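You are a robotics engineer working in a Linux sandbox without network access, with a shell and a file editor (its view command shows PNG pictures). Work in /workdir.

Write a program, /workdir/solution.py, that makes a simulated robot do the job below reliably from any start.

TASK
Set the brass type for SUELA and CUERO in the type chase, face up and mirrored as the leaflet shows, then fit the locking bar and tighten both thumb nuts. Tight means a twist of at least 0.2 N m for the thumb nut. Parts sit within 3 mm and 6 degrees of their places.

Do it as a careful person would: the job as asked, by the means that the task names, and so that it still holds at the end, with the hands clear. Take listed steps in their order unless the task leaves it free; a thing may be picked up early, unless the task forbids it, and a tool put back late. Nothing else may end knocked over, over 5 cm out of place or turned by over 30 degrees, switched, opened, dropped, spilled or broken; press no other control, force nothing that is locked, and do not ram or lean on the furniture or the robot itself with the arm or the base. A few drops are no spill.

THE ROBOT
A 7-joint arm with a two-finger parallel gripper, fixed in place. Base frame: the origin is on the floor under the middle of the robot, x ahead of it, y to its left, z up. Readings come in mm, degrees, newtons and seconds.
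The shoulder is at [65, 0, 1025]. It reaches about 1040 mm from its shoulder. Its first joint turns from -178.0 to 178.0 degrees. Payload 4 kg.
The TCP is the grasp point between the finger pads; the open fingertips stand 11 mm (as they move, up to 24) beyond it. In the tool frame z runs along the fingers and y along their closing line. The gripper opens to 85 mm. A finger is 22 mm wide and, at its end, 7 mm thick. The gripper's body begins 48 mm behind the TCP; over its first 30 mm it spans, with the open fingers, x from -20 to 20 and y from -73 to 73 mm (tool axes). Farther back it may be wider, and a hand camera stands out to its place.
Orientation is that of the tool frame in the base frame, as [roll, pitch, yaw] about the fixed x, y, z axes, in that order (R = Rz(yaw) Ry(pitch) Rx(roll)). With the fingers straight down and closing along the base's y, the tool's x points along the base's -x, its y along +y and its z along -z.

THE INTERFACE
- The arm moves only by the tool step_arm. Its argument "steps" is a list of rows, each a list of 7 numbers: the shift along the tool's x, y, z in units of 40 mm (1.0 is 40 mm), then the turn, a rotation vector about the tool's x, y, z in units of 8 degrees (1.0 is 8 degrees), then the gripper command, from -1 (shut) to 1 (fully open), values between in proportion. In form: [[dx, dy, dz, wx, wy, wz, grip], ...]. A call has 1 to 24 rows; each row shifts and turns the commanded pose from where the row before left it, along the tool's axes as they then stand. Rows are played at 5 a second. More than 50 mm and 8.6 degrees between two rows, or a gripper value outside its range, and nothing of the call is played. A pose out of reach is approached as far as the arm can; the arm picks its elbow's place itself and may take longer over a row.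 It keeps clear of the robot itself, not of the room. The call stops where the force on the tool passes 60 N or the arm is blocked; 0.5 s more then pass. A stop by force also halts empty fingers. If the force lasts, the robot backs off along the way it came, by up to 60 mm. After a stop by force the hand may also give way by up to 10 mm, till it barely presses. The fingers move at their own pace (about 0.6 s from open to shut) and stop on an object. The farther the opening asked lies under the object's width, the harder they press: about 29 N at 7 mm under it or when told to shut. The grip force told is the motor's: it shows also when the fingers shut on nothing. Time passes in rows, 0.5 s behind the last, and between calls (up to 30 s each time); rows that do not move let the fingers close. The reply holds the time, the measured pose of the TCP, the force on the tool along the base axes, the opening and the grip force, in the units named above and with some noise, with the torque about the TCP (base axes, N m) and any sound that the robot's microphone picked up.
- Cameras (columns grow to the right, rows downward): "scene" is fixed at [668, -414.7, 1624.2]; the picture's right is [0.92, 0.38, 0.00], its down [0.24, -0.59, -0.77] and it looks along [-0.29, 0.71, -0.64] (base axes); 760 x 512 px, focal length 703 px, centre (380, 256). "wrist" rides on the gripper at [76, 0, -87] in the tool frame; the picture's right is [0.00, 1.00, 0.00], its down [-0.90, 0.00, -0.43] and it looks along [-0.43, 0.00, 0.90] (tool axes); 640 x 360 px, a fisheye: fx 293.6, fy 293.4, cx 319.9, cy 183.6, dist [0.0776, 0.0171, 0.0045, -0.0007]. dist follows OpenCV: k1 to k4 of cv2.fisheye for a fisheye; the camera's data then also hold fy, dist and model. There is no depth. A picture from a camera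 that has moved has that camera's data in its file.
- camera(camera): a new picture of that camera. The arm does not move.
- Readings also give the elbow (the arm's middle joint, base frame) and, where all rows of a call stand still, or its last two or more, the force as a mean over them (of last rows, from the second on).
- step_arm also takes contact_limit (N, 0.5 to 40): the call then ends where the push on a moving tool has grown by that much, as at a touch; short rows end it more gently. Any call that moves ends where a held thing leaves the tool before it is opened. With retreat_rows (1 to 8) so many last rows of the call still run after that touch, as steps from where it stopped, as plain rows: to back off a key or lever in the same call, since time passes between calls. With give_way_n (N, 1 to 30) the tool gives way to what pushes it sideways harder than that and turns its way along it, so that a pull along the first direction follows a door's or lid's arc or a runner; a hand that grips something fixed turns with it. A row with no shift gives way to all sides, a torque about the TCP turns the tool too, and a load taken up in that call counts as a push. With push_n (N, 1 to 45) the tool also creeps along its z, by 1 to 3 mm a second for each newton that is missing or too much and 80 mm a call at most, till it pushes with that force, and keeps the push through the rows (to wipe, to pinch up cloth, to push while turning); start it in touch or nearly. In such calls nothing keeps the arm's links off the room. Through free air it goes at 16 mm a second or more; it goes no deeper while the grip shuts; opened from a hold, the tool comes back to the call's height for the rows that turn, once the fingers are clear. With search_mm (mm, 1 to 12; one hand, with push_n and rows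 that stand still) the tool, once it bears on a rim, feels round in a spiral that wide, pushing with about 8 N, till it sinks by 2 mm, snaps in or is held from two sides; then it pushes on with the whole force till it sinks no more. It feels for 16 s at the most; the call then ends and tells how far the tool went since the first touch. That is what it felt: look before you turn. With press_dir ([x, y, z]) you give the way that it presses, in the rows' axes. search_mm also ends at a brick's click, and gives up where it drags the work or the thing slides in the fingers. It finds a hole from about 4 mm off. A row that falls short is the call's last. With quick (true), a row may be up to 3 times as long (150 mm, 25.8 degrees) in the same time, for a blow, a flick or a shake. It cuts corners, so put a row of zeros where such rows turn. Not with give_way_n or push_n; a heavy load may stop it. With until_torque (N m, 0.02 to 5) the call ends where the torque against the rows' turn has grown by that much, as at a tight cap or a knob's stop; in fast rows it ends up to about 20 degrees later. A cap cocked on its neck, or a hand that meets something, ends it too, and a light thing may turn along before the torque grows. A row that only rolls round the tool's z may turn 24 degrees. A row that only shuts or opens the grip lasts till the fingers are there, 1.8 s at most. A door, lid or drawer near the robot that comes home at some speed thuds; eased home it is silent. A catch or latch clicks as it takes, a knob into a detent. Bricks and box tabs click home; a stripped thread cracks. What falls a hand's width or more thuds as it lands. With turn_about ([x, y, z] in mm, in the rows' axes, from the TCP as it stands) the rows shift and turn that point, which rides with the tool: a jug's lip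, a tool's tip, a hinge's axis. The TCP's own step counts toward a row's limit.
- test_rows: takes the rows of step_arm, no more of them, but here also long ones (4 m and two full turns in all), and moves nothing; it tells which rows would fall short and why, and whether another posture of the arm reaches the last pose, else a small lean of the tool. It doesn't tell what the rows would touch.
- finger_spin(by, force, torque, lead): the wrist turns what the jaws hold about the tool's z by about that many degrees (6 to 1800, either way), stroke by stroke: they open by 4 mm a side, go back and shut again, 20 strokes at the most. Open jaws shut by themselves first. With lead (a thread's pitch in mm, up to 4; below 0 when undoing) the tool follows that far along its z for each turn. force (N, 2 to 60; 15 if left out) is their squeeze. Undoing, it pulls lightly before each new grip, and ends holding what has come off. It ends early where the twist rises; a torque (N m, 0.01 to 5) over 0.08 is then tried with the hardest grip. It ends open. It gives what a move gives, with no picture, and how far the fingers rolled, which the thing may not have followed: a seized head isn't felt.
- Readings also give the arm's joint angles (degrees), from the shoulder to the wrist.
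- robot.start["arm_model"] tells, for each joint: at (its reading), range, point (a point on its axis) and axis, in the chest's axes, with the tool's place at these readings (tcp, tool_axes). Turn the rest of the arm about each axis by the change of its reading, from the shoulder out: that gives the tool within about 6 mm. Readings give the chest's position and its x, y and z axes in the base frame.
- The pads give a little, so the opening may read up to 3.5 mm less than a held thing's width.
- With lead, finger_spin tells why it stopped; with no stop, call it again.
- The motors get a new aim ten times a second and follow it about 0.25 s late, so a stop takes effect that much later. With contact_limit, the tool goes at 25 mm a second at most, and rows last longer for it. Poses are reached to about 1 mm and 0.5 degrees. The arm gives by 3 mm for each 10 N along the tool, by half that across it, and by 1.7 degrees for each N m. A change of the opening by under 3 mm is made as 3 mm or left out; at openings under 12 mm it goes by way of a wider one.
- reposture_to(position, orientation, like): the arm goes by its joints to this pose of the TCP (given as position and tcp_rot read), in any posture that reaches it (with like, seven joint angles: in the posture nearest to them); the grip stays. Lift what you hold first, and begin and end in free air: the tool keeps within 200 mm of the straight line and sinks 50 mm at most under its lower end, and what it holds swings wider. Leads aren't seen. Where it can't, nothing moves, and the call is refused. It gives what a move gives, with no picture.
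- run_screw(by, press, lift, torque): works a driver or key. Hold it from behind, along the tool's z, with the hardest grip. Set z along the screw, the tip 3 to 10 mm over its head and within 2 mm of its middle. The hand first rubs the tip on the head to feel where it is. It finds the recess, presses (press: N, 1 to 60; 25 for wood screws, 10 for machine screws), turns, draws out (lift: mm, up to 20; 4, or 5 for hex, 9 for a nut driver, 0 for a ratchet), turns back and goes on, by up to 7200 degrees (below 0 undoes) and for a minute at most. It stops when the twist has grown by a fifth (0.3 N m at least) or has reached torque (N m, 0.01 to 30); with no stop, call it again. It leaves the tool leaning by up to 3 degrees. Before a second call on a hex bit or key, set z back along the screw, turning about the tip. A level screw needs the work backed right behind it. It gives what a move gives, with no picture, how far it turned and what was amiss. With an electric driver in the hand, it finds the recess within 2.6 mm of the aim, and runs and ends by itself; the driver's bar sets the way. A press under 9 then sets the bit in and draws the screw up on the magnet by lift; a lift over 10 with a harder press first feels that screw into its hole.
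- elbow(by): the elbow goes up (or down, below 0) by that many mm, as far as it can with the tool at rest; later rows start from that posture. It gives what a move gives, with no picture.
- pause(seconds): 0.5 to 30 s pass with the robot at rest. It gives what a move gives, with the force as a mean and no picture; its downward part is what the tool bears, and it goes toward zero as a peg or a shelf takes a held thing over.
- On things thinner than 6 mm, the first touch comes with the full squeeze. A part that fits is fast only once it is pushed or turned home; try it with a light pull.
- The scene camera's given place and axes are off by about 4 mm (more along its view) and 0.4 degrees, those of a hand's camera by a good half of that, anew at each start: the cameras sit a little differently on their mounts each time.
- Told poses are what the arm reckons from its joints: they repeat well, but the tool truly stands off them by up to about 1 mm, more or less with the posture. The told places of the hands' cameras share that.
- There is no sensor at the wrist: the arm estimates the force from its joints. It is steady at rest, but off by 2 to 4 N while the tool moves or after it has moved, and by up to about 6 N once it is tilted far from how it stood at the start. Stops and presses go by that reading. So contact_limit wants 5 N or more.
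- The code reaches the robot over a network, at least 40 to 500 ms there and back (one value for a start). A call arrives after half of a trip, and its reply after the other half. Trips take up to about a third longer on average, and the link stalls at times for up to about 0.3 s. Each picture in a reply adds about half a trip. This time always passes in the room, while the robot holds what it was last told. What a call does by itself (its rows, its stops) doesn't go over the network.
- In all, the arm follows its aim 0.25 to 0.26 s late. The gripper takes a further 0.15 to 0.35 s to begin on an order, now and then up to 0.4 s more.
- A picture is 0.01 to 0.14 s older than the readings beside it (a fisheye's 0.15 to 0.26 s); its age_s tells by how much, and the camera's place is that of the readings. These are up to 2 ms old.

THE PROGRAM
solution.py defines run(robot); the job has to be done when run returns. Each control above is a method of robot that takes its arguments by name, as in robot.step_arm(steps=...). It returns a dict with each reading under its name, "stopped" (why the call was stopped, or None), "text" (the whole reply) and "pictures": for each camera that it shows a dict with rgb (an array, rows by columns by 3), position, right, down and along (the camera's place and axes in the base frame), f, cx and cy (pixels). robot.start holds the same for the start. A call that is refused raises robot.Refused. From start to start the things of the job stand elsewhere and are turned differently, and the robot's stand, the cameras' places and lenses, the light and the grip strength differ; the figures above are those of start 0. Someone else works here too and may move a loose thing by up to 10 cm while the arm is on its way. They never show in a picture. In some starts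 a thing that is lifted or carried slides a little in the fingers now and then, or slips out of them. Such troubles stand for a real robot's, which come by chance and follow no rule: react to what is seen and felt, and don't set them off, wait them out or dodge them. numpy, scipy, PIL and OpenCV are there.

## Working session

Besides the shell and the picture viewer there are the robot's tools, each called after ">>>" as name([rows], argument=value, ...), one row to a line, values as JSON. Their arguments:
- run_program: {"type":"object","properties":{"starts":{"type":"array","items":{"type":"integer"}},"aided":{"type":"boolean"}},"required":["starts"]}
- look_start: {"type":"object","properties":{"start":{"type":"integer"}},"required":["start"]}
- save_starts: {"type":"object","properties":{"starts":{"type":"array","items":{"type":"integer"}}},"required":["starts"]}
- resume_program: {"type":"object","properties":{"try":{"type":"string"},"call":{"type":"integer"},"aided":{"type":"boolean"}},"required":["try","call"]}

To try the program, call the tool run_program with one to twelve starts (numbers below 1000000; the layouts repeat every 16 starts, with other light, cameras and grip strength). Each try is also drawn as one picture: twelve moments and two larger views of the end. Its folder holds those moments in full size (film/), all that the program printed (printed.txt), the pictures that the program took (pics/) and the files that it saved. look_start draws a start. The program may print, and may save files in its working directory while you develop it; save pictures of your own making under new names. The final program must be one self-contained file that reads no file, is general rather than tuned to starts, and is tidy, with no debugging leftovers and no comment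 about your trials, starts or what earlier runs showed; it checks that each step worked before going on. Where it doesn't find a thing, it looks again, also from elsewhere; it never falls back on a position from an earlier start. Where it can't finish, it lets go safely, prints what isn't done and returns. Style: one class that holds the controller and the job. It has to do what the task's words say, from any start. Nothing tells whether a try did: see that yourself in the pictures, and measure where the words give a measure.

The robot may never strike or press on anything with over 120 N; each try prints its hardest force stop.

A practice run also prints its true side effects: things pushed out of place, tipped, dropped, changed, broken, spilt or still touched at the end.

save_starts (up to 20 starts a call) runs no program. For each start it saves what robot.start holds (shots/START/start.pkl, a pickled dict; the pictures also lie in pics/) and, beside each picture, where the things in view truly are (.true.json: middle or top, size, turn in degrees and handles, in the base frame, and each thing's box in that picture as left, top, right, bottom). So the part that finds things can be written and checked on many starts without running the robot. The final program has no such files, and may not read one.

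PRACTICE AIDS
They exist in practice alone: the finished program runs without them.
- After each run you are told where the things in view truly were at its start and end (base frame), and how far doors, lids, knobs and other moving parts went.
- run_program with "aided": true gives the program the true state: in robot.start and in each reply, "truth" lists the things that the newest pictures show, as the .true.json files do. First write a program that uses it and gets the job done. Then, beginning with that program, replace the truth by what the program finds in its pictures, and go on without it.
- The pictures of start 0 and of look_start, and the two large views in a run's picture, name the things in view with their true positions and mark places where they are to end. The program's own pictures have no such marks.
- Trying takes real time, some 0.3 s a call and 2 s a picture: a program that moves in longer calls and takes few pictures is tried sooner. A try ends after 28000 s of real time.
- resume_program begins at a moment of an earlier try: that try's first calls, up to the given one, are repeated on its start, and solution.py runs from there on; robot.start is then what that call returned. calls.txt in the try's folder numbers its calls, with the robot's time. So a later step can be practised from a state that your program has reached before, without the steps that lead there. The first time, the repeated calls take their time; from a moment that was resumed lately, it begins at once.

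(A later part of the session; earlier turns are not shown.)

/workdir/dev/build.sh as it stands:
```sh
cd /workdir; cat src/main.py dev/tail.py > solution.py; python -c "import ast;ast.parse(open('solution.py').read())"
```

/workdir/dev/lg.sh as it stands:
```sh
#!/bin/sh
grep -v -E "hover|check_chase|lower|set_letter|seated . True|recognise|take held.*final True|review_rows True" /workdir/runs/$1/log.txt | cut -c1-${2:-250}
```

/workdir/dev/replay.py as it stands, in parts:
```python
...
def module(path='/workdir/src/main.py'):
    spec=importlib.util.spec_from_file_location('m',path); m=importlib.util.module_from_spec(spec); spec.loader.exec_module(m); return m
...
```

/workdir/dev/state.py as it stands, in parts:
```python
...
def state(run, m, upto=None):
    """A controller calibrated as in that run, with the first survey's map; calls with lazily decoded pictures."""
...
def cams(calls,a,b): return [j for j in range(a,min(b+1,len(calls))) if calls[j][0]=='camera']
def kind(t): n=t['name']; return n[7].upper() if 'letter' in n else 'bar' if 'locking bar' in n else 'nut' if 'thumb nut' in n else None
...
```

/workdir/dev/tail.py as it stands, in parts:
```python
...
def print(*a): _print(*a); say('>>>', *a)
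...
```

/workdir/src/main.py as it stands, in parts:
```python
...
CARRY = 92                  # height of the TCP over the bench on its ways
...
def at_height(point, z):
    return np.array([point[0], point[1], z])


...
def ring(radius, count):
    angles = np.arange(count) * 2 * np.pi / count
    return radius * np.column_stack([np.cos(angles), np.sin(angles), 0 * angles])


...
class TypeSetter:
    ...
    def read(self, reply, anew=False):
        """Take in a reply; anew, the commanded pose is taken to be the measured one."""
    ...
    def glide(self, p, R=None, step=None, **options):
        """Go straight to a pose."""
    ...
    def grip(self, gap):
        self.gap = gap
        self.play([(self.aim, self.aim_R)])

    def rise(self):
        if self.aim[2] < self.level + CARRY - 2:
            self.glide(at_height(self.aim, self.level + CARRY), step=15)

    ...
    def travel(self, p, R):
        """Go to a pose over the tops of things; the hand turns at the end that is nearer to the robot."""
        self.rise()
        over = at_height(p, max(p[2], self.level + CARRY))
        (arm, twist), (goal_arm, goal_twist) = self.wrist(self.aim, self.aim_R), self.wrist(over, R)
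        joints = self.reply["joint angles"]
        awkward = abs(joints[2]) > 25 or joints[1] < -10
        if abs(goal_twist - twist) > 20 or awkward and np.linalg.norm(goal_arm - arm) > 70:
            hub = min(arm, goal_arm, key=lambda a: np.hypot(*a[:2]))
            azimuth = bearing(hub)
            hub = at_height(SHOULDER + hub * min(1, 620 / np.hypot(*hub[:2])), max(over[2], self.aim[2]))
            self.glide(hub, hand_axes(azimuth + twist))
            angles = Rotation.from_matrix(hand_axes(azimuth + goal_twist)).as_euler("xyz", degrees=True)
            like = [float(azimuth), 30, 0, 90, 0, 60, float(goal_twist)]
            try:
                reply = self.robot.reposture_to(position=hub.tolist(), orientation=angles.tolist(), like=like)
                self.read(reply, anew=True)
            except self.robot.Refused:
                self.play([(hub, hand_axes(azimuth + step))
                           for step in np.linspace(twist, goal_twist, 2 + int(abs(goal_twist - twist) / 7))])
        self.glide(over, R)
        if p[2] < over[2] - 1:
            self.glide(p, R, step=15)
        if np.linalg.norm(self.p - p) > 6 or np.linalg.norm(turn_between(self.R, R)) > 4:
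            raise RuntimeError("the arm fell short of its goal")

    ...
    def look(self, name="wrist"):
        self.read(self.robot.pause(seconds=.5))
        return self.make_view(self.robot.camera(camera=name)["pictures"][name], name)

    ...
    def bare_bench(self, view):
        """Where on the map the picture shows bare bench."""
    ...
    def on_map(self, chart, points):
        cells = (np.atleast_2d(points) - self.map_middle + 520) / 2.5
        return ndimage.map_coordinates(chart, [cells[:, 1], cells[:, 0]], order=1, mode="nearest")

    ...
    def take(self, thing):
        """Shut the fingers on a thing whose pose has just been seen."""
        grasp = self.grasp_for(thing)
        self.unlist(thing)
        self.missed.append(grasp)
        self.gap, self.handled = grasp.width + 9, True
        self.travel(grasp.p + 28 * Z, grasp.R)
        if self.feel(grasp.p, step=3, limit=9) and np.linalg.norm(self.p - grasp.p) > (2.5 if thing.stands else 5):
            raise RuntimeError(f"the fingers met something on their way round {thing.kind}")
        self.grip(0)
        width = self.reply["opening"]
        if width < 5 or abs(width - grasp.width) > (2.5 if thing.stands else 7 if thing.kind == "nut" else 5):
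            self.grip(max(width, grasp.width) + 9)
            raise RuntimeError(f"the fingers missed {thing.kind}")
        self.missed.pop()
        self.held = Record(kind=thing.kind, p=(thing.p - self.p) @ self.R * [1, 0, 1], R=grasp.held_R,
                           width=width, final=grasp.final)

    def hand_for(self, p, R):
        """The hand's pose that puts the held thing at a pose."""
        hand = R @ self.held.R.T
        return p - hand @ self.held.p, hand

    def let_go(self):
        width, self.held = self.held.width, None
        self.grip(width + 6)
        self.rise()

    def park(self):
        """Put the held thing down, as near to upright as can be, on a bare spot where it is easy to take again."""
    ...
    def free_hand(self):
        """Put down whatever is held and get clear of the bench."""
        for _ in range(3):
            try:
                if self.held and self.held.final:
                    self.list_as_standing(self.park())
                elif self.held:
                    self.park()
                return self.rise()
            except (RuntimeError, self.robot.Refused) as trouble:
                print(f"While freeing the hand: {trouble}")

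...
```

```bash
cd /workdir; cat > /tmp/c.py <<'E'
import sys,time; sys.path.insert(0,'dev')
from state import *
m=module(); done=set()
for run in sorted(os.listdir('runs')):
    if run<'025': continue
    lay=int(run.split('start')[1])%16
    if lay in done: continue
    done.add(lay); T,c=state(run,m); tr=[]
    for j in cams(c,0,50): tr+=[t for t in c[j][2]['truth'] if kind(t) and not any(np.linalg.norm(np.subtract(t['centre'],u['centre']))<3 for u in tr)]
    inside=2.5*m.ndimage.distance_transform_edt(T.off_bench==0)
    d=sorted((int(T.on_map(inside,np.array(t['centre'],float))[0]),kind(t),int((t['centre']-T.chase.p)@T.chase.R[:,1])) for t in tr)
    print(lay,d[:4],'chase',int(T.on_map(inside,T.chase.p)[0]))
E
python3 /tmp/c.py; grep -h -B1 "slipped" runs/02[1-8]*/log.txt | grep '!' | cut -c1-90
```

```text
1 [(41, 'E', 152), (49, 'U', -181), (61, 'E', -168), (73, 'L', -13)] chase 192
12 [(53, 'bar', 80), (55, 'R', 115), (55, 'nut', 86), (59, 'E', -63)] chase 134
3 [(52, 'U', -182), (55, 'A', 138), (58, 'R', -178), (58, 'bar', 123)] chase 182
10 [(13, 'L', 29), (25, 'nut', -198), (35, 'R', -192), (49, 'U', -178)] chase 176
11 [(36, 'E', -182), (45, 'R', -182), (67, 'L', -160), (73, 'E', -153)] chase 188
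4 [(33, 'nut', -194), (39, 'E', -188), (43, 'L', -116), (57, 'nut', 102)] chase 176
6 [(31, 'E', 10), (34, 'E', -194), (43, 'U', 113), (44, 'S', -183)] chase 156
7 [(28, 'O', -201), (30, 'U', -198), (46, 'nut', 88), (52, 'L', -179)] chase 134
9 [(36, 'bar', 119), (37, 'A', 112), (41, 'R', 199), (46, 'nut', -127)] chase 154
14 [(55, 'bar', 76), (62, 'O', -166), (83, 'E', 138), (85, 'C', 60)] chase 133
15 [(45, 'E', 22), (53, 'E', -182), (76, 'L', 69), (77, 'O', -45)] chase 155
2 [(32, 'S', -195), (34, 'A', -193), (48, 'C', 108), (58, 'bar', 110)] chase 157
5 [(25, 'E', -202), (42, 'nut', 45), (44, 'U', -185), (46, 'L', 159)] chase 158
8 [(21, 'bar', 80), (26, 'E', -48), (28, 'L', -201), (46, 'U', -183)] chase 160
0 [(37, 'nut', -172), (50, 'R', -183), (51, 'E', -183), (57, 'U', 123)] chase 184
13 [(46, 'C', -185), (50, 'A', -180), (53, 'O', -178), (61, 'nut', 28)] chase 183
   !61 reposture_to [443.7, 313.4, 831.9] 0.0 stopped: the held thing left the tool; the c
   !728 step_arm [468.1, 439.2, 831.9] 0.0 stopped in row 2: the held thing left the tool;
   !54 step_arm [455.5, 301.4, 831.3] 0.0 stopped in row 11: the held thing left the tool;
   !98 step_arm [454.7, 255.7, 832.9] 0.0 stopped in row 3: the held thing left the tool; 
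   !216 step_arm [172.2, 367.8, 803.8] 0.0 stopped in row 4: the held thing left the tool;
   !443 reposture_to [575.0, 32.8, 831.6] 0.0 stopped: the held thing left the tool; the c
   !129 reposture_to [382.1, 501.1, 820.6] 0.0 stopped: the held thing left the tool; the 
   !482 step_arm [484.2, 318.1, 831.9] 0.0 stopped in row 5: the held thing left the tool;
   !208 step_arm [392.3, 455.5, 832.3] 0.0 stopped in row 6: the held thing left the tool;
   !251 step_arm [499.0, 527.7, 832.2] 0.0 stopped in row 4: the held thing left the tool;
   !100 step_arm [351.4, 456.6, 832.0] 0.0 stopped in row 6: the held thing left the tool;
   !283 reposture_to [194.2, 467.5, 830.3] 0.0 stopped: the held thing left the tool; the 
   !349 reposture_to [653.7, 5.9, 830.0] 0.0 stopped: the held thing left the tool; the co
   !532 step_arm [573.7, 455.6, 831.1] 0.0 stopped in row 4: the held thing left the tool;
   !712 reposture_to [461.4, 476.8, 831.6] 0.0 stopped: the held thing left the tool; the 
   !310 step_arm [381.4, 531.2, 831.1] 0.0 stopped in row 11: the held thing left the tool
   !470 step_arm [215.3, 578.0, 828.0] 0.0 stopped in row 4: the held thing left the tool;
   !179 step_arm [428.8, 473.5, 832.8] 0.0 stopped in row 4: the held thing left the tool;
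   !104 step_arm [588.0, 158.0, 831.3] 0.0 stopped in row 4: the held thing left the tool;
   !270 step_arm [594.9, 289.2, 832.6] 0.0 stopped in row 7: the held thing left the tool;
   !374 reposture_to [596.2, 288.9, 832.4] 0.0 stopped: the held thing left the tool; the 
   !594 step_arm [461.6, 486.5, 831.0] 0.0 stopped in row 4: the held thing left the tool;
   !191 step_arm [351.1, 476.6, 831.7] 0.0 stopped in row 11: the held thing left the tool
   !734 step_arm [250.8, 267.6, 831.9] 0.0 stopped in row 5: the held thing left the tool;
   !805 step_arm [485.6, 324.2, 829.7] 0.0 stopped in row 5: the held thing left the tool;
```

```bash
cd /workdir; python3 - <<'E'
s=open('src/main.py').read()
def rep(a,b):
    global s
    assert s.count(a)==1,(s.count(a),a); s=s.replace(a,b)
rep('''                           width=width, final=grasp.final)

''','''                           width=width, final=grasp.final)
        self.lift()

    def lift(self):
        """Lift the held thing over its neighbours and on, away from the bench's edge if that is near."""
        places = self.aim + np.vstack([0 * Z, ring(40, 12)])
        room = self.on_map(2.5 * ndimage.distance_transform_edt(self.off_bench == 0), places)
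        if room[0] < 60:
            self.glide(self.aim + 30 * Z, step=15)
            self.glide(at_height(places[room.argmax()], self.level + CARRY), step=15)
        self.rise()

''')
rep('''        self.rise()
        room = 2.5 * ndimage.distance_transform_edt(self.bare_bench(self.look("scene")))''','''        self.rise()
        room = 2.5 * ndimage.distance_transform_edt(self.bare_bench(self.look("scene")))''')
rep('''                return self.rise()
''','''                self.rise()
                return self.grip(50)
''')
open('src/main.py','w').write(s)
E
awk 'length>120{print NR": "length": "$0}' src/main.py; sed -i 's/^_trace(.take., /_trace("take", /' dev/tail.py; sh dev/build.sh; cp src/main.py dev/main_v029.py; python3 -c "import ast;ast.parse(open('solution.py').read())"
```

```text
(no output)
```

>>> run_program(starts=[24,19,18,20,21,23,25,27], aided=true)

```text
start 24: the program ran to its end; ended at 1133 s after 688 calls; force stops 0; side effects: none; picture: runs/029_start24/film.png
truly, at the start (base frame, mm): letter s type middle [660.0, 6.0, 752.0], turned -166.0 degrees; letter u type middle [432.0, 365.0, 752.0], turned 64.0 degrees; letter e type middle [565.0, 85.0, 752.0], turned -157.0 degrees; letter l type middle [414.0, 312.0, 752.0], turned 35.0 degrees; letter a type middle [608.0, 141.0, 752.0], turned 151.0 degrees; letter c type middle [577.0, 455.0, 752.0], turned -12.0 degrees; letter u type middle [678.0, 84.0, 752.0], turned 88.0 degrees; letter e type middle [567.0, 575.0, 752.0], turned -176.0 degrees; letter r type middle [576.0, 37.0, 752.0], turned 67.0 degrees; letter o type middle [464.0, 485.0, 752.0], turned 135.0 degrees; locking bar middle [696.0, 581.0, 744.0], turned 84.0 degrees; thumb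 nut middle [688.0, 382.0, 747.0], turned -75.0 degrees; thumb nut middle [785.0, 40.0, 747.0], turned 106.0 degrees
truly, at the end (base frame, mm): letter s type middle [634.0, 277.0, 764.0], turned 90.0 degrees; letter u type middle [596.0, 293.0, 764.0], turned -90.0 degrees; letter e type middle [634.0, 309.0, 764.0], turned -90.0 degrees; letter l type middle [633.0, 322.0, 764.0], turned -90.0 degrees; letter a type middle [634.0, 340.0, 764.0], turned -90.0 degrees; letter c type middle [596.0, 276.0, 764.0], turned -90.0 degrees; letter u type middle [634.0, 293.0, 764.0], turned -90.0 degrees; letter e type middle [596.0, 309.0, 764.0], turned -90.0 degrees; letter r type middle [595.0, 323.0, 764.0], turned -90.0 degrees; letter o type middle [595.0, 342.0, 764.0], turned 90.0 degrees; locking bar middle [614.0, 309.0, 763.0], turned 90.0 degrees; thumb nut middle [615.0, 230.0, 775.0], turned -146.0 degrees; thumb nut middle [615.0, 390.0, 775.0], turned 13.0 degrees; type chase middle [572.0, 310.0, 760.0], turned -90.0 degrees; letter m type middle [630.0, 490.0, 752.0], turned -96.0 degrees; leaflet middle [874.0, 312.0, 873.0], turned -93.0 degrees
The job is done.

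start 19: the program ran to its end; ended at 1278 s after 705 calls; force stops 0; side effects: none; picture: runs/029_start19/film.png
truly, at the start (base frame, mm): letter s type middle [511.0, 130.0, 752.0], turned 129.0 degrees; letter u type middle [287.0, 255.0, 752.0], turned -89.0 degrees; letter e type middle [559.0, 246.0, 752.0], turned -44.0 degrees; letter l type middle [423.0, 470.0, 752.0], turned -146.0 degrees; letter a type middle [667.0, 329.0, 752.0], turned 24.0 degrees; letter c type middle [388.0, 490.0, 752.0], turned -155.0 degrees; letter u type middle [796.0, 230.0, 752.0], turned 105.0 degrees; letter e type middle [221.0, 370.0, 752.0], turned 119.0 degrees; letter r type middle [391.0, 157.0, 752.0], turned 85.0 degrees; letter o type middle [277.0, 390.0, 752.0], turned 116.0 degrees; locking bar middle [548.0, 427.0, 744.0], turned -26.0 degrees; thumb nut middle [302.0, 438.0, 747.0], turned 7.0 degrees; thumb nut middle [594.0, 148.0, 747.0], turned -16.0 degrees; letter t type middle [559.0, 92.0, 752.0], turned -35.0 degrees; heel lift middle [690.0, 64.0, 744.0], turned -10.0 degrees; heel lift middle [688.0, -50.0, 744.0], turned -115.0 degrees
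truly, at the end (base frame, mm): letter s type middle [500.0, 327.0, 764.0], turned -45.0 degrees; letter u type middle [489.0, 338.0, 764.0], turned -45.0 degrees; letter e type middle [477.0, 349.0, 764.0], turned -45.0 degrees; letter l type middle [467.0, 359.0, 764.0], turned -45.0 degrees; letter a type middle [456.0, 371.0, 764.0], turned -45.0 degrees; letter c type middle [473.0, 299.0, 764.0], turned -45.0 degrees; letter u type middle [462.0, 311.0, 764.0], turned -45.0 degrees; letter e type middle [451.0, 322.0, 764.0], turned -45.0 degrees; letter r type middle [440.0, 333.0, 764.0], turned -45.0 degrees; letter o type middle [427.0, 346.0, 764.0], turned -46.0 degrees; locking bar middle [463.0, 336.0, 763.0], turned -46.0 degrees; thumb nut middle [407.0, 393.0, 775.0], turned -42.0 degrees; thumb nut middle [519.0, 279.0, 775.0], turned -14.0 degrees; type chase middle [433.0, 306.0, 760.0], turned -45.0 degrees; letter m type middle [346.0, 474.0, 752.0], turned -51.0 degrees; leaflet middle [634.0, 569.0, 873.0], turned -44.0 degrees
Trouble: the fingers missed O
The job is done.

start 18: the program ran to its end; ended at 1018 s after 636 calls; force stops 0; side effects: none; picture: runs/029_start18/film.png
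truly, at the start (base frame, mm): letter s type middle [333.0, 260.0, 752.0], turned 39.0 degrees; letter u type middle [195.0, 473.0, 752.0], turned 108.0 degrees; letter e type middle [723.0, 341.0, 752.0], turned 148.0 degrees; letter l type middle [457.0, 526.0, 752.0], turned -129.0 degrees; letter a type middle [303.0, 293.0, 752.0], turned 60.0 degrees; letter c type middle [511.0, 512.0, 752.0], turned -77.0 degrees; letter u type middle [451.0, 236.0, 752.0], turned 122.0 degrees; letter e type middle [230.0, 439.0, 752.0], turned -37.0 degrees; letter r type middle [579.0, 312.0, 752.0], turned 86.0 degrees; letter o type middle [273.0, 480.0, 752.0], turned -54.0 degrees; locking bar middle [610.0, 415.0, 744.0], turned 131.0 degrees; thumb nut middle [144.0, 490.0, 747.0], turned -127.0 degrees; thumb nut middle [478.0, 299.0, 747.0], turned 1.0 degrees
truly, at the end (base frame, mm): letter s type middle [465.0, 433.0, 764.0], turned 135.0 degrees; letter u type middle [426.0, 418.0, 764.0], turned -45.0 degrees; letter e type middle [415.0, 428.0, 764.0], turned -45.0 degrees; letter l type middle [432.0, 465.0, 764.0], turned -45.0 degrees; letter a type middle [421.0, 476.0, 764.0], turned -45.0 degrees; letter c type middle [438.0, 406.0, 764.0], turned -45.0 degrees; letter u type middle [453.0, 444.0, 764.0], turned -45.0 degrees; letter e type middle [442.0, 455.0, 764.0], turned -45.0 degrees; letter r type middle [405.0, 439.0, 764.0], turned -45.0 degrees; letter o type middle [392.0, 452.0, 764.0], turned 135.0 degrees; locking bar middle [428.0, 443.0, 763.0], turned 135.0 degrees; thumb nut middle [371.0, 499.0, 775.0], turned 172.0 degrees; thumb nut middle [484.0, 386.0, 775.0], turned -3.0 degrees; type chase middle [398.0, 413.0, 760.0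], turned -45.0 degrees; letter m type middle [311.0, 580.0, 752.0], turned -51.0 degrees; leaflet middle [565.0, 667.0, 873.0], turned -45.0 degrees
The job is done.

start 20: the program ran to its end; ended at 1181 s after 708 calls; force stops 0; side effects: none; picture: runs/029_start20/film.png
truly, at the start (base frame, mm): letter s type middle [442.0, 223.0, 752.0], turned 2.0 degrees; letter u type middle [347.0, 553.0, 752.0], turned 85.0 degrees; letter e type middle [657.0, 307.0, 752.0], turned -78.0 degrees; letter l type middle [170.0, 534.0, 752.0], turned 36.0 degrees; letter a type middle [229.0, 544.0, 752.0], turned -3.0 degrees; letter c type middle [250.0, 403.0, 752.0], turned 147.0 degrees; letter u type middle [338.0, 308.0, 752.0], turned 153.0 degrees; letter e type middle [349.0, 254.0, 752.0], turned 40.0 degrees; letter r type middle [590.0, 241.0, 752.0], turned 70.0 degrees; letter o type middle [282.0, 615.0, 752.0], turned 140.0 degrees; locking bar middle [542.0, 310.0, 744.0], turned 66.0 degrees; thumb nut middle [403.0, 611.0, 747.0], turned -79.0 degrees; thumb nut middle [380.0, 215.0, 747.0], turned 97.0 degrees; letter t type middle [523.0, 198.0, 752.0], turned -35.0 degrees; heel lift middle [655.0, 170.0, 744.0], turned -10.0 degrees; heel lift middle [652.0, 56.0, 744.0], turned -115.0 degrees
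truly, at the end (base frame, mm): letter s type middle [465.0, 433.0, 764.0], turned -44.0 degrees; letter u type middle [426.0, 418.0, 764.0], turned -45.0 degrees; letter e type middle [443.0, 455.0, 764.0], turned -44.0 degrees; letter l type middle [433.0, 465.0, 764.0], turned -44.0 degrees; letter a type middle [421.0, 477.0, 764.0], turned -44.0 degrees; letter c type middle [438.0, 406.0, 764.0], turned -45.0 degrees; letter u type middle [454.0, 445.0, 764.0], turned -44.0 degrees; letter e type middle [415.0, 429.0, 764.0], turned -45.0 degrees; letter r type middle [405.0, 440.0, 764.0], turned -45.0 degrees; letter o type middle [393.0, 451.0, 764.0], turned 135.0 degrees; locking bar middle [428.0, 443.0, 763.0], turned 136.0 degrees; thumb nut middle [486.0, 387.0, 775.0], turned -108.0 degrees; thumb nut middle [371.0, 498.0, 775.0], turned 81.0 degrees; type chase middle [399.0, 412.0, 760.0], turned -44.0 degrees; letter m type middle [311.0, 580.0, 752.0], turned -51.0 degrees; leaflet middle [583.0, 656.0, 873.0], turned -38.0 degrees
Trouble: the fingers missed S
The job is done.

start 21: the program ran to its end; ended at 1429 s after 839 calls; force stops 0; side effects: none; picture: runs/029_start21/film.png
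truly, at the start (base frame, mm): letter s type middle [583.0, 325.0, 752.0], turned 142.0 degrees; letter u type middle [254.0, 537.0, 752.0], turned 143.0 degrees; letter e type middle [481.0, 339.0, 752.0], turned -33.0 degrees; letter l type middle [298.0, 727.0, 752.0], turned 66.0 degrees; letter a type middle [374.0, 260.0, 752.0], turned -28.0 degrees; letter c type middle [216.0, 483.0, 752.0], turned -87.0 degrees; letter u type middle [220.0, 316.0, 752.0], turned -118.0 degrees; letter e type middle [176.0, 336.0, 752.0], turned 7.0 degrees; letter r type middle [406.0, 297.0, 752.0], turned -77.0 degrees; letter o type middle [255.0, 293.0, 752.0], turned 123.0 degrees; locking bar middle [364.0, 559.0, 744.0], turned 132.0 degrees; thumb nut middle [214.0, 649.0, 747.0], turned -92.0 degrees; thumb nut middle [513.0, 408.0, 747.0], turned -120.0 degrees; letter t type middle [453.0, 198.0, 752.0], turned -35.0 degrees; heel lift middle [582.0, 56.0, 744.0], turned -115.0 degrees; heel lift middle [584.0, 170.0, 744.0], turned -10.0 degrees
truly, at the end (base frame, mm): letter s type middle [393.0, 432.0, 764.0], turned -45.0 degrees; letter u type middle [382.0, 443.0, 764.0], turned -45.0 degrees; letter e type middle [370.0, 454.0, 764.0], turned -45.0 degrees; letter l type middle [361.0, 464.0, 764.0], turned -45.0 degrees; letter a type middle [349.0, 476.0, 764.0], turned -45.0 degrees; letter c type middle [367.0, 405.0, 764.0], turned -45.0 degrees; letter u type middle [355.0, 416.0, 764.0], turned -45.0 degrees; letter e type middle [344.0, 427.0, 764.0], turned -45.0 degrees; letter r type middle [333.0, 438.0, 764.0], turned -45.0 degrees; letter o type middle [322.0, 450.0, 764.0], turned -44.0 degrees; locking bar middle [357.0, 442.0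, 763.0], turned 135.0 degrees; thumb nut middle [413.0, 385.0, 775.0], turned -137.0 degrees; thumb nut middle [300.0, 498.0, 775.0], turned -137.0 degrees; type chase middle [327.0, 411.0, 760.0], turned -45.0 degrees; letter m type middle [240.0, 580.0, 752.0], turned -51.0 degrees; leaflet middle [554.0, 614.0, 873.0], turned -47.0 degrees
Trouble: C slipped out of the fingers
Trouble: C slipped out of the fingers
The job is done.

start 23: the program ran to its end; ended at 1969 s after 1068 calls; force stops 0; side effects: none; picture: runs/029_start23/film.png
truly, at the start (base frame, mm): letter s type middle [367.0, 285.0, 752.0], turned -86.0 degrees; letter u type middle [309.0, 280.0, 752.0], turned -46.0 degrees; letter e type middle [538.0, 264.0, 752.0], turned 121.0 degrees; letter l type middle [253.0, 364.0, 752.0], turned -139.0 degrees; letter a type middle [477.0, 319.0, 752.0], turned -59.0 degrees; letter c type middle [247.0, 588.0, 752.0], turned -151.0 degrees; letter u type middle [654.0, 377.0, 752.0], turned -145.0 degrees; letter e type middle [198.0, 495.0, 752.0], turned -143.0 degrees; letter r type middle [645.0, 310.0, 752.0], turned 39.0 degrees; letter o type middle [181.0, 404.0, 752.0], turned -82.0 degrees; locking bar middle [500.0, 478.0, 744.0], turned 138.0 degrees; thumb nut middle [423.0, 573.0, 747.0], turned 138.0 degrees; thumb nut middle [427.0, 278.0, 747.0], turned -83.0 degrees; letter t type middle [488.0, 233.0, 752.0], turned -35.0 degrees; heel lift middle [617.0, 91.0, 744.0], turned -115.0 degrees; heel lift middle [619.0, 205.0, 744.0], turned -10.0 degrees
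truly, at the end (base frame, mm): letter s type middle [430.0, 468.0, 764.0], turned -45.0 degrees; letter u type middle [418.0, 479.0, 764.0], turned -45.0 degrees; letter e type middle [407.0, 490.0, 764.0], turned -45.0 degrees; letter l type middle [397.0, 501.0, 764.0], turned -45.0 degrees; letter a type middle [385.0, 513.0, 764.0], turned -45.0 degrees; letter c type middle [403.0, 441.0, 764.0], turned -45.0 degrees; letter u type middle [391.0, 452.0, 764.0], turned -45.0 degrees; letter e type middle [380.0, 463.0, 764.0], turned -45.0 degrees; letter r type middle [370.0, 474.0, 764.0], turned -45.0 degrees; letter o type middle [357.0, 487.0, 764.0], turned -45.0 degrees; locking bar middle [392.0, 478.0, 763.0], turned 135.0 degrees; thumb nut middle [336.0, 534.0, 775.0], turned 117.0 degrees; thumb nut middle [449.0, 421.0, 775.0], turned -89.0 degrees; type chase middle [363.0, 448.0, 760.0], turned -45.0 degrees; letter m type middle [276.0, 615.0, 752.0], turned -51.0 degrees; leaflet middle [552.0, 653.0, 873.0], turned -45.0 degrees
Trouble: E slipped out of the fingers
Trouble: E slipped out of the fingers
The job is done.

start 25: the program ran to its end; ended at 1152 s after 667 calls; force stops 0; side effects: none; picture: runs/029_start25/film.png
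truly, at the start (base frame, mm): letter s type middle [540.0, 159.0, 752.0], turned 177.0 degrees; letter u type middle [218.0, 327.0, 752.0], turned 81.0 degrees; letter e type middle [561.0, 274.0, 752.0], turned 139.0 degrees; letter l type middle [303.0, 623.0, 752.0], turned -155.0 degrees; letter a type middle [609.0, 348.0, 752.0], turned -1.0 degrees; letter c type middle [175.0, 438.0, 752.0], turned 59.0 degrees; letter u type middle [464.0, 242.0, 752.0], turned 9.0 degrees; letter e type middle [388.0, 514.0, 752.0], turned -10.0 degrees; letter r type middle [730.0, 350.0, 752.0], turned -92.0 degrees; letter o type middle [195.0, 487.0, 752.0], turned -126.0 degrees; locking bar middle [456.0, 512.0, 744.0], turned -41.0 degrees; thumb nut middle [130.0, 490.0, 747.0], turned -101.0 degrees; thumb nut middle [554.0, 368.0, 747.0], turned 89.0 degrees; type chase middle [362.0, 377.0, 760.0], turned -45.0 degrees; letter t type middle [488.0, 163.0, 752.0], turned -35.0 degrees; leaflet middle [590.0, 572.0, 873.0], turned -46.0 degrees
truly, at the end (base frame, mm): letter s type middle [430.0, 398.0, 764.0], turned -45.0 degrees; letter u type middle [418.0, 409.0, 764.0], turned -45.0 degrees; letter e type middle [407.0, 420.0, 764.0], turned -45.0 degrees; letter l type middle [398.0, 430.0, 764.0], turned -45.0 degrees; letter a type middle [385.0, 442.0, 764.0], turned -45.0 degrees; letter c type middle [403.0, 371.0, 764.0], turned -45.0 degrees; letter u type middle [392.0, 382.0, 764.0], turned -45.0 degrees; letter e type middle [381.0, 393.0, 764.0], turned -45.0 degrees; letter r type middle [370.0, 404.0, 764.0], turned -45.0 degrees; letter o type middle [358.0, 416.0, 764.0], turned -45.0 degrees; locking bar middle [392.0, 407.0,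 763.0], turned -45.0 degrees; thumb nut middle [449.0, 351.0, 775.0], turned -167.0 degrees; thumb nut middle [337.0, 464.0, 775.0], turned 69.0 degrees; type chase middle [363.0, 378.0, 760.0], turned -45.0 degrees; letter m type middle [276.0, 545.0, 752.0], turned -51.0 degrees; leaflet middle [579.0, 566.0, 873.0], turned -50.0 degrees
The job is done.

start 27: the program ran to its end; ended at 1373 s after 814 calls; force stops 0; side effects: none; picture: runs/029_start27/film.png
truly, at the start (base frame, mm): letter s type middle [632.0, 151.0, 752.0], turned 17.0 degrees; letter u type middle [291.0, 497.0, 752.0], turned 157.0 degrees; letter e type middle [483.0, 240.0, 752.0], turned 144.0 degrees; letter l type middle [278.0, 437.0, 752.0], turned 156.0 degrees; letter a type middle [598.0, 314.0, 752.0], turned -120.0 degrees; letter c type middle [388.0, 530.0, 752.0], turned 180.0 degrees; letter u type middle [690.0, 231.0, 752.0], turned -125.0 degrees; letter e type middle [192.0, 490.0, 752.0], turned 78.0 degrees; letter r type middle [556.0, 127.0, 752.0], turned -84.0 degrees; letter o type middle [406.0, 622.0, 752.0], turned 156.0 degrees; locking bar middle [645.0, 431.0, 744.0], turned -64.0 degrees; thumb nut middle [527.0, 557.0, 747.0], turned 18.0 degrees; thumb nut middle [744.0, 304.0, 747.0], turned -65.0 degrees; type chase middle [468.0, 412.0, 760.0], turned -45.0 degrees; letter t type middle [594.0, 198.0, 752.0], turned -35.0 degrees
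truly, at the end (base frame, mm): letter s type middle [535.0, 433.0, 764.0], turned 135.0 degrees; letter u type middle [524.0, 444.0, 764.0], turned -45.0 degrees; letter e type middle [513.0, 455.0, 764.0], turned -45.0 degrees; letter l type middle [504.0, 465.0, 764.0], turned -45.0 degrees; letter a type middle [491.0, 477.0, 764.0], turned -45.0 degrees; letter c type middle [509.0, 405.0, 764.0], turned -45.0 degrees; letter u type middle [497.0, 417.0, 764.0], turned -45.0 degrees; letter e type middle [486.0, 428.0, 764.0], turned -45.0 degrees; letter r type middle [476.0, 438.0, 764.0], turned -45.0 degrees; letter o type middle [463.0, 451.0, 764.0], turned -45.0 degrees; locking bar middle [499.0, 442.0, 763.0], turned -45.0 degrees; thumb nut middle [555.0, 386.0, 775.0], turned -23.0 degrees; thumb nut middle [442.0, 499.0, 775.0], turned -71.0 degrees; type chase middle [469.0, 412.0, 760.0], turned -45.0 degrees; letter m type middle [382.0, 580.0, 752.0], turned -51.0 degrees; leaflet middle [675.0, 673.0, 873.0], turned -48.0 degrees
Trouble: L slipped out of the fingers
Trouble: C slipped out of the fingers
The job is done.
```

```bash
cd /workdir; for r in 029_start23 029_start27; do sh dev/lg.sh $r 170 | grep -v -E "stroke|take held|park " | sed -n '2,45p'; echo; done; for r in runs/029_* runs/028_start{26,16,17,19,28,29,22}; do echo $r $(grep -E "stroke 38|press_on" $r/log.txt | awk '{ if ($3=="press_on") printf " [%s] ", $4; else printf "%s", substr($5,1,1)}'); done
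```

```text
43 t77 survey C1.93 A1.93 E1.90 R1.89 U1.87 E1.87 T1.86 M1.85 nut1.85 S1.84 L1.81 U1.76 O1.76 nut1.76 missing ['bar']
82 t195 survey S1.95 M1.95 L1.94 C1.93 U1.93 A1.93 O1.92 R1.90 E1.90 E1.90 U1.89 T1.86 nut1.85 nut1.79 bar1.40 missing []
99 t231 examine bar[500.85 477.56 744.2 ] y137.7 (err [ 0.9 -0.4  0.2] -0) stands True z [0. 0. 1.]
   !283 step_arm [201.5, 497.9, 832.1] 0.0 stopped in row 4: the held thing left the tool; the commanded pose is now the measured one
>>> Trouble: E slipped out of the fingers
304 t586 survey R1.89 T1.88 M1.84 nut1.79 O1.76 nut1.71 missing ['E', 'bar']
304 t586 suspects C[258.26 460.96 746.48] y-125.2 s85.95 (err [-144.7   21.   -17.5] -80) C[507.5  675.53 770.81] y-142.2 s16.83 (err [104.5 235.5   6.8] -97) C[623.24 58
319 t619 examine L[260.4  460.3  749.66] y49.5 s124.13 (err [-136.6  -39.7  -14.3] 95) stands False z [-0.76  0.65  0.02]
350 t671 examine E[503.64 338.6  751.2 ] y-159.0 (err [ 0.6 -0.4 -0.8] -0) stands True z [0. 0. 1.]
365 t712 survey barinf Einf R1.89 T1.88 M1.86 nut1.79 O1.77 nut1.71 missing []
   !387 reposture_to [508.6, 339.1, 831.9] 0.0 stopped: the held thing left the tool; the commanded pose is now the measured one
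>>> Trouble: E slipped out of the fingers
408 t803 survey R1.89 T1.87 nut1.85 M1.84 O1.75 nut1.58 bar1.12 missing ['E']
423 t832 examine None
423 t832 suspects C[499.51 666.3  787.75] y-142.6 s19.27 (err [ 96.5 226.3  23.7] -98) bar[492.61 471.07 745.74] y-41.1 s174.21 (err [-7.4 -6.9  1.7] -179) C[509.06 679. 
438 t865 examine None
455 t892 examine bar[501.03 477.79 744.2 ] y137.9 s400.26 (err [ 1.  -0.2  0.2] -0) stands True z [0. 0. 1.]
476 t944 survey barinf R1.89 T1.88 M1.86 nut1.85 O1.77 nut1.62 missing ['E']
476 t944 suspects C[506.91 660.16 784.44] y-142.7 s18.41 (err [103.9 220.2  20.4] -98) C[508.56 677.64 767.61] y-142.7 s16.34 (err [105.6 237.6   3.6] -98)
493 t978 examine None
508 t1001 examine None
557 t1111 survey barinf nut1.98 M1.94 O1.93 R1.89 T1.88 nut1.85 missing ['E']
557 t1111 suspects C[479.29 356.64 747.79] y69.2 s61.85 (err [ 76.3 -83.4 -16.2] 114) C[605.73 111.92 755.3 ] y136.6 s10.92 (err [ 202.7 -328.1   -8.7] -178)
574 t1152 examine L[479.36 357.28 747.87] y176.9 s131.50 (err [  82.4 -142.7  -16.1] -138) stands False z [-0.94  0.34  0.05]
605 t1211 examine E[224.04 501.33 751.2 ] y-12.5 (err [ 0.   0.3 -0.8] 0) stands True z [0. 0. 1.]
644 t1312 survey barinf Einf nut1.98 M1.94 O1.93 R1.90 T1.88 nut1.86 missing []
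756 t1481 press_on 0.20
761 t1489 press_on 0.20
808 t1549 press_on 5.90
937 t1749 press_on 0.10
948 t1765 press_on 6.10
1067 t1968 press_on -0.10
>>> The job is done.

53 t85 survey nut1.97 nut1.95 U1.92 A1.91 C1.91 O1.90 M1.90 U1.89 S1.86 T1.86 bar1.82 E1.82 E1.82 L1.82 R1.80 missing []
   !140 reposture_to [281.5, 433.1, 830.4] 0.0 stopped: the held thing left the tool; the commanded pose is now the measured one
>>> Trouble: L slipped out of the fingers
159 t279 survey nut1.97 nut1.95 U1.91 A1.91 M1.90 O1.90 C1.89 T1.87 E1.82 R1.80 bar1.79 missing ['L']
159 t279 suspects C[266.03 447.25 746.76] y58.6 s98.39 (err [-122.   -82.7   -5.2] -121) C[271.21 448.43 754.31] y-37.6 s74.45 (err [-116.8  -81.6    2.3] 142)
174 t309 examine L[265.73 446.72 746.27] y119.5 s129.23 (err [ 0.7 -1.3 -0.7] 169) stands False z [-0.79  0.62  0.02]
205 t360 examine L[313.14 497.9  750.7 ] y140.2 (err [ 0.1 -1.1 -1.3] 0) stands True z [0. 0. 1.]
220 t394 survey Linf nut1.97 nut1.95 U1.92 C1.92 M1.91 A1.91 O1.90 T1.87 bar1.82 E1.82 R1.81 missing []
   !285 reposture_to [499.1, 412.9, 831.7] 0.0 stopped: the held thing left the tool; the commanded pose is now the measured one
>>> Trouble: C slipped out of the fingers
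306 t547 survey nut1.95 nut1.94 M1.90 U1.90 O1.89 T1.87 E1.82 R1.81 bar1.81 missing ['C']
306 t547 suspects C[527.88 369.56 767.68] y145.9 s61.94 (err [ 0.9 -0.4  0.7] 93)
321 t577 examine C[527.29 369.05 766.94] y-165.4 s137.24 (err [ 0.3 -0.9 -0.1] 142) stands False z [-0.95  0.31  0.02]
350 t626 examine C[492.29 298.46 750.7 ] y133.4 (err [-0.7 -0.5 -1.3] 0) stands True z [0. 0. 1.]
365 t659 survey Cinf nut1.95 nut1.94 U1.91 M1.91 O1.90 T1.87 E1.82 R1.81 bar1.81 missing []
517 t902 press_on -0.40
522 t909 press_on -0.10
569 t971 press_on 5.80
685 t1165 press_on -0.30
694 t1175 press_on 5.80
813 t1371 press_on 0.00
>>> The job is done.

runs/029_start18 [0.10] [-0.40] [5.80] TTTTT [-0.20] [6.00] TTTTF [-0.20]
runs/029_start19 [-0.20] [-0.20] [5.70] TTTTT [-0.30] [5.90] TTTTF [-0.10]
runs/029_start20 [-0.20] [0.00] [6.20] TFTTT [-0.10] [6.00] FFFTT [0.10] TTTFT [0.00]
runs/029_start21 [0.10] [-0.40] [5.80] TTTTT [-0.20] [5.80] TTTTT [-0.10]
runs/029_start23 [0.20] [0.20] [5.90] TTTTT [0.10] [6.10] TTTTT [-0.10]
runs/029_start24 [0.00] [0.10] [5.80] TTTTT [-0.20] [5.90] TTTTT [-0.10]
runs/029_start25 [-0.10] [0.00] [6.20] TTTTT [-0.20] [6.00] TTTTT [-0.10]
runs/029_start27 [-0.40] [-0.10] [5.80] TTTTT [-0.30] [5.80] TTTTT [0.00]
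runs/028_start26 [0.10] [0.00] [6.10] TTTTT [-0.10] [6.00] TTTTT [0.00]
runs/028_start16 [0.10] [-0.20] [5.90] TTTTT [0.10] [6.20] TTTTT [0.20]
runs/028_start17 [0.10] [0.20] [6.00] TTTTT [0.00] [5.90] TTTTT [0.00]
runs/028_start19 [0.00] [-0.30] [5.80] TTTTF [-0.10] [5.90] TFTTT [-0.20]
runs/028_start28 [-0.10] [-0.10] [5.90] TTTTT [0.00] [6.00] TTTTT [0.00]
runs/028_start29 [-0.10] [0.20] [6.00] TTTTT [-0.10] [5.90] TTTTT [0.00]
runs/028_start22 [-0.10] [0.10] [5.90] TTTTT [-0.20] [6.00] TTTTT [-0.10]
```

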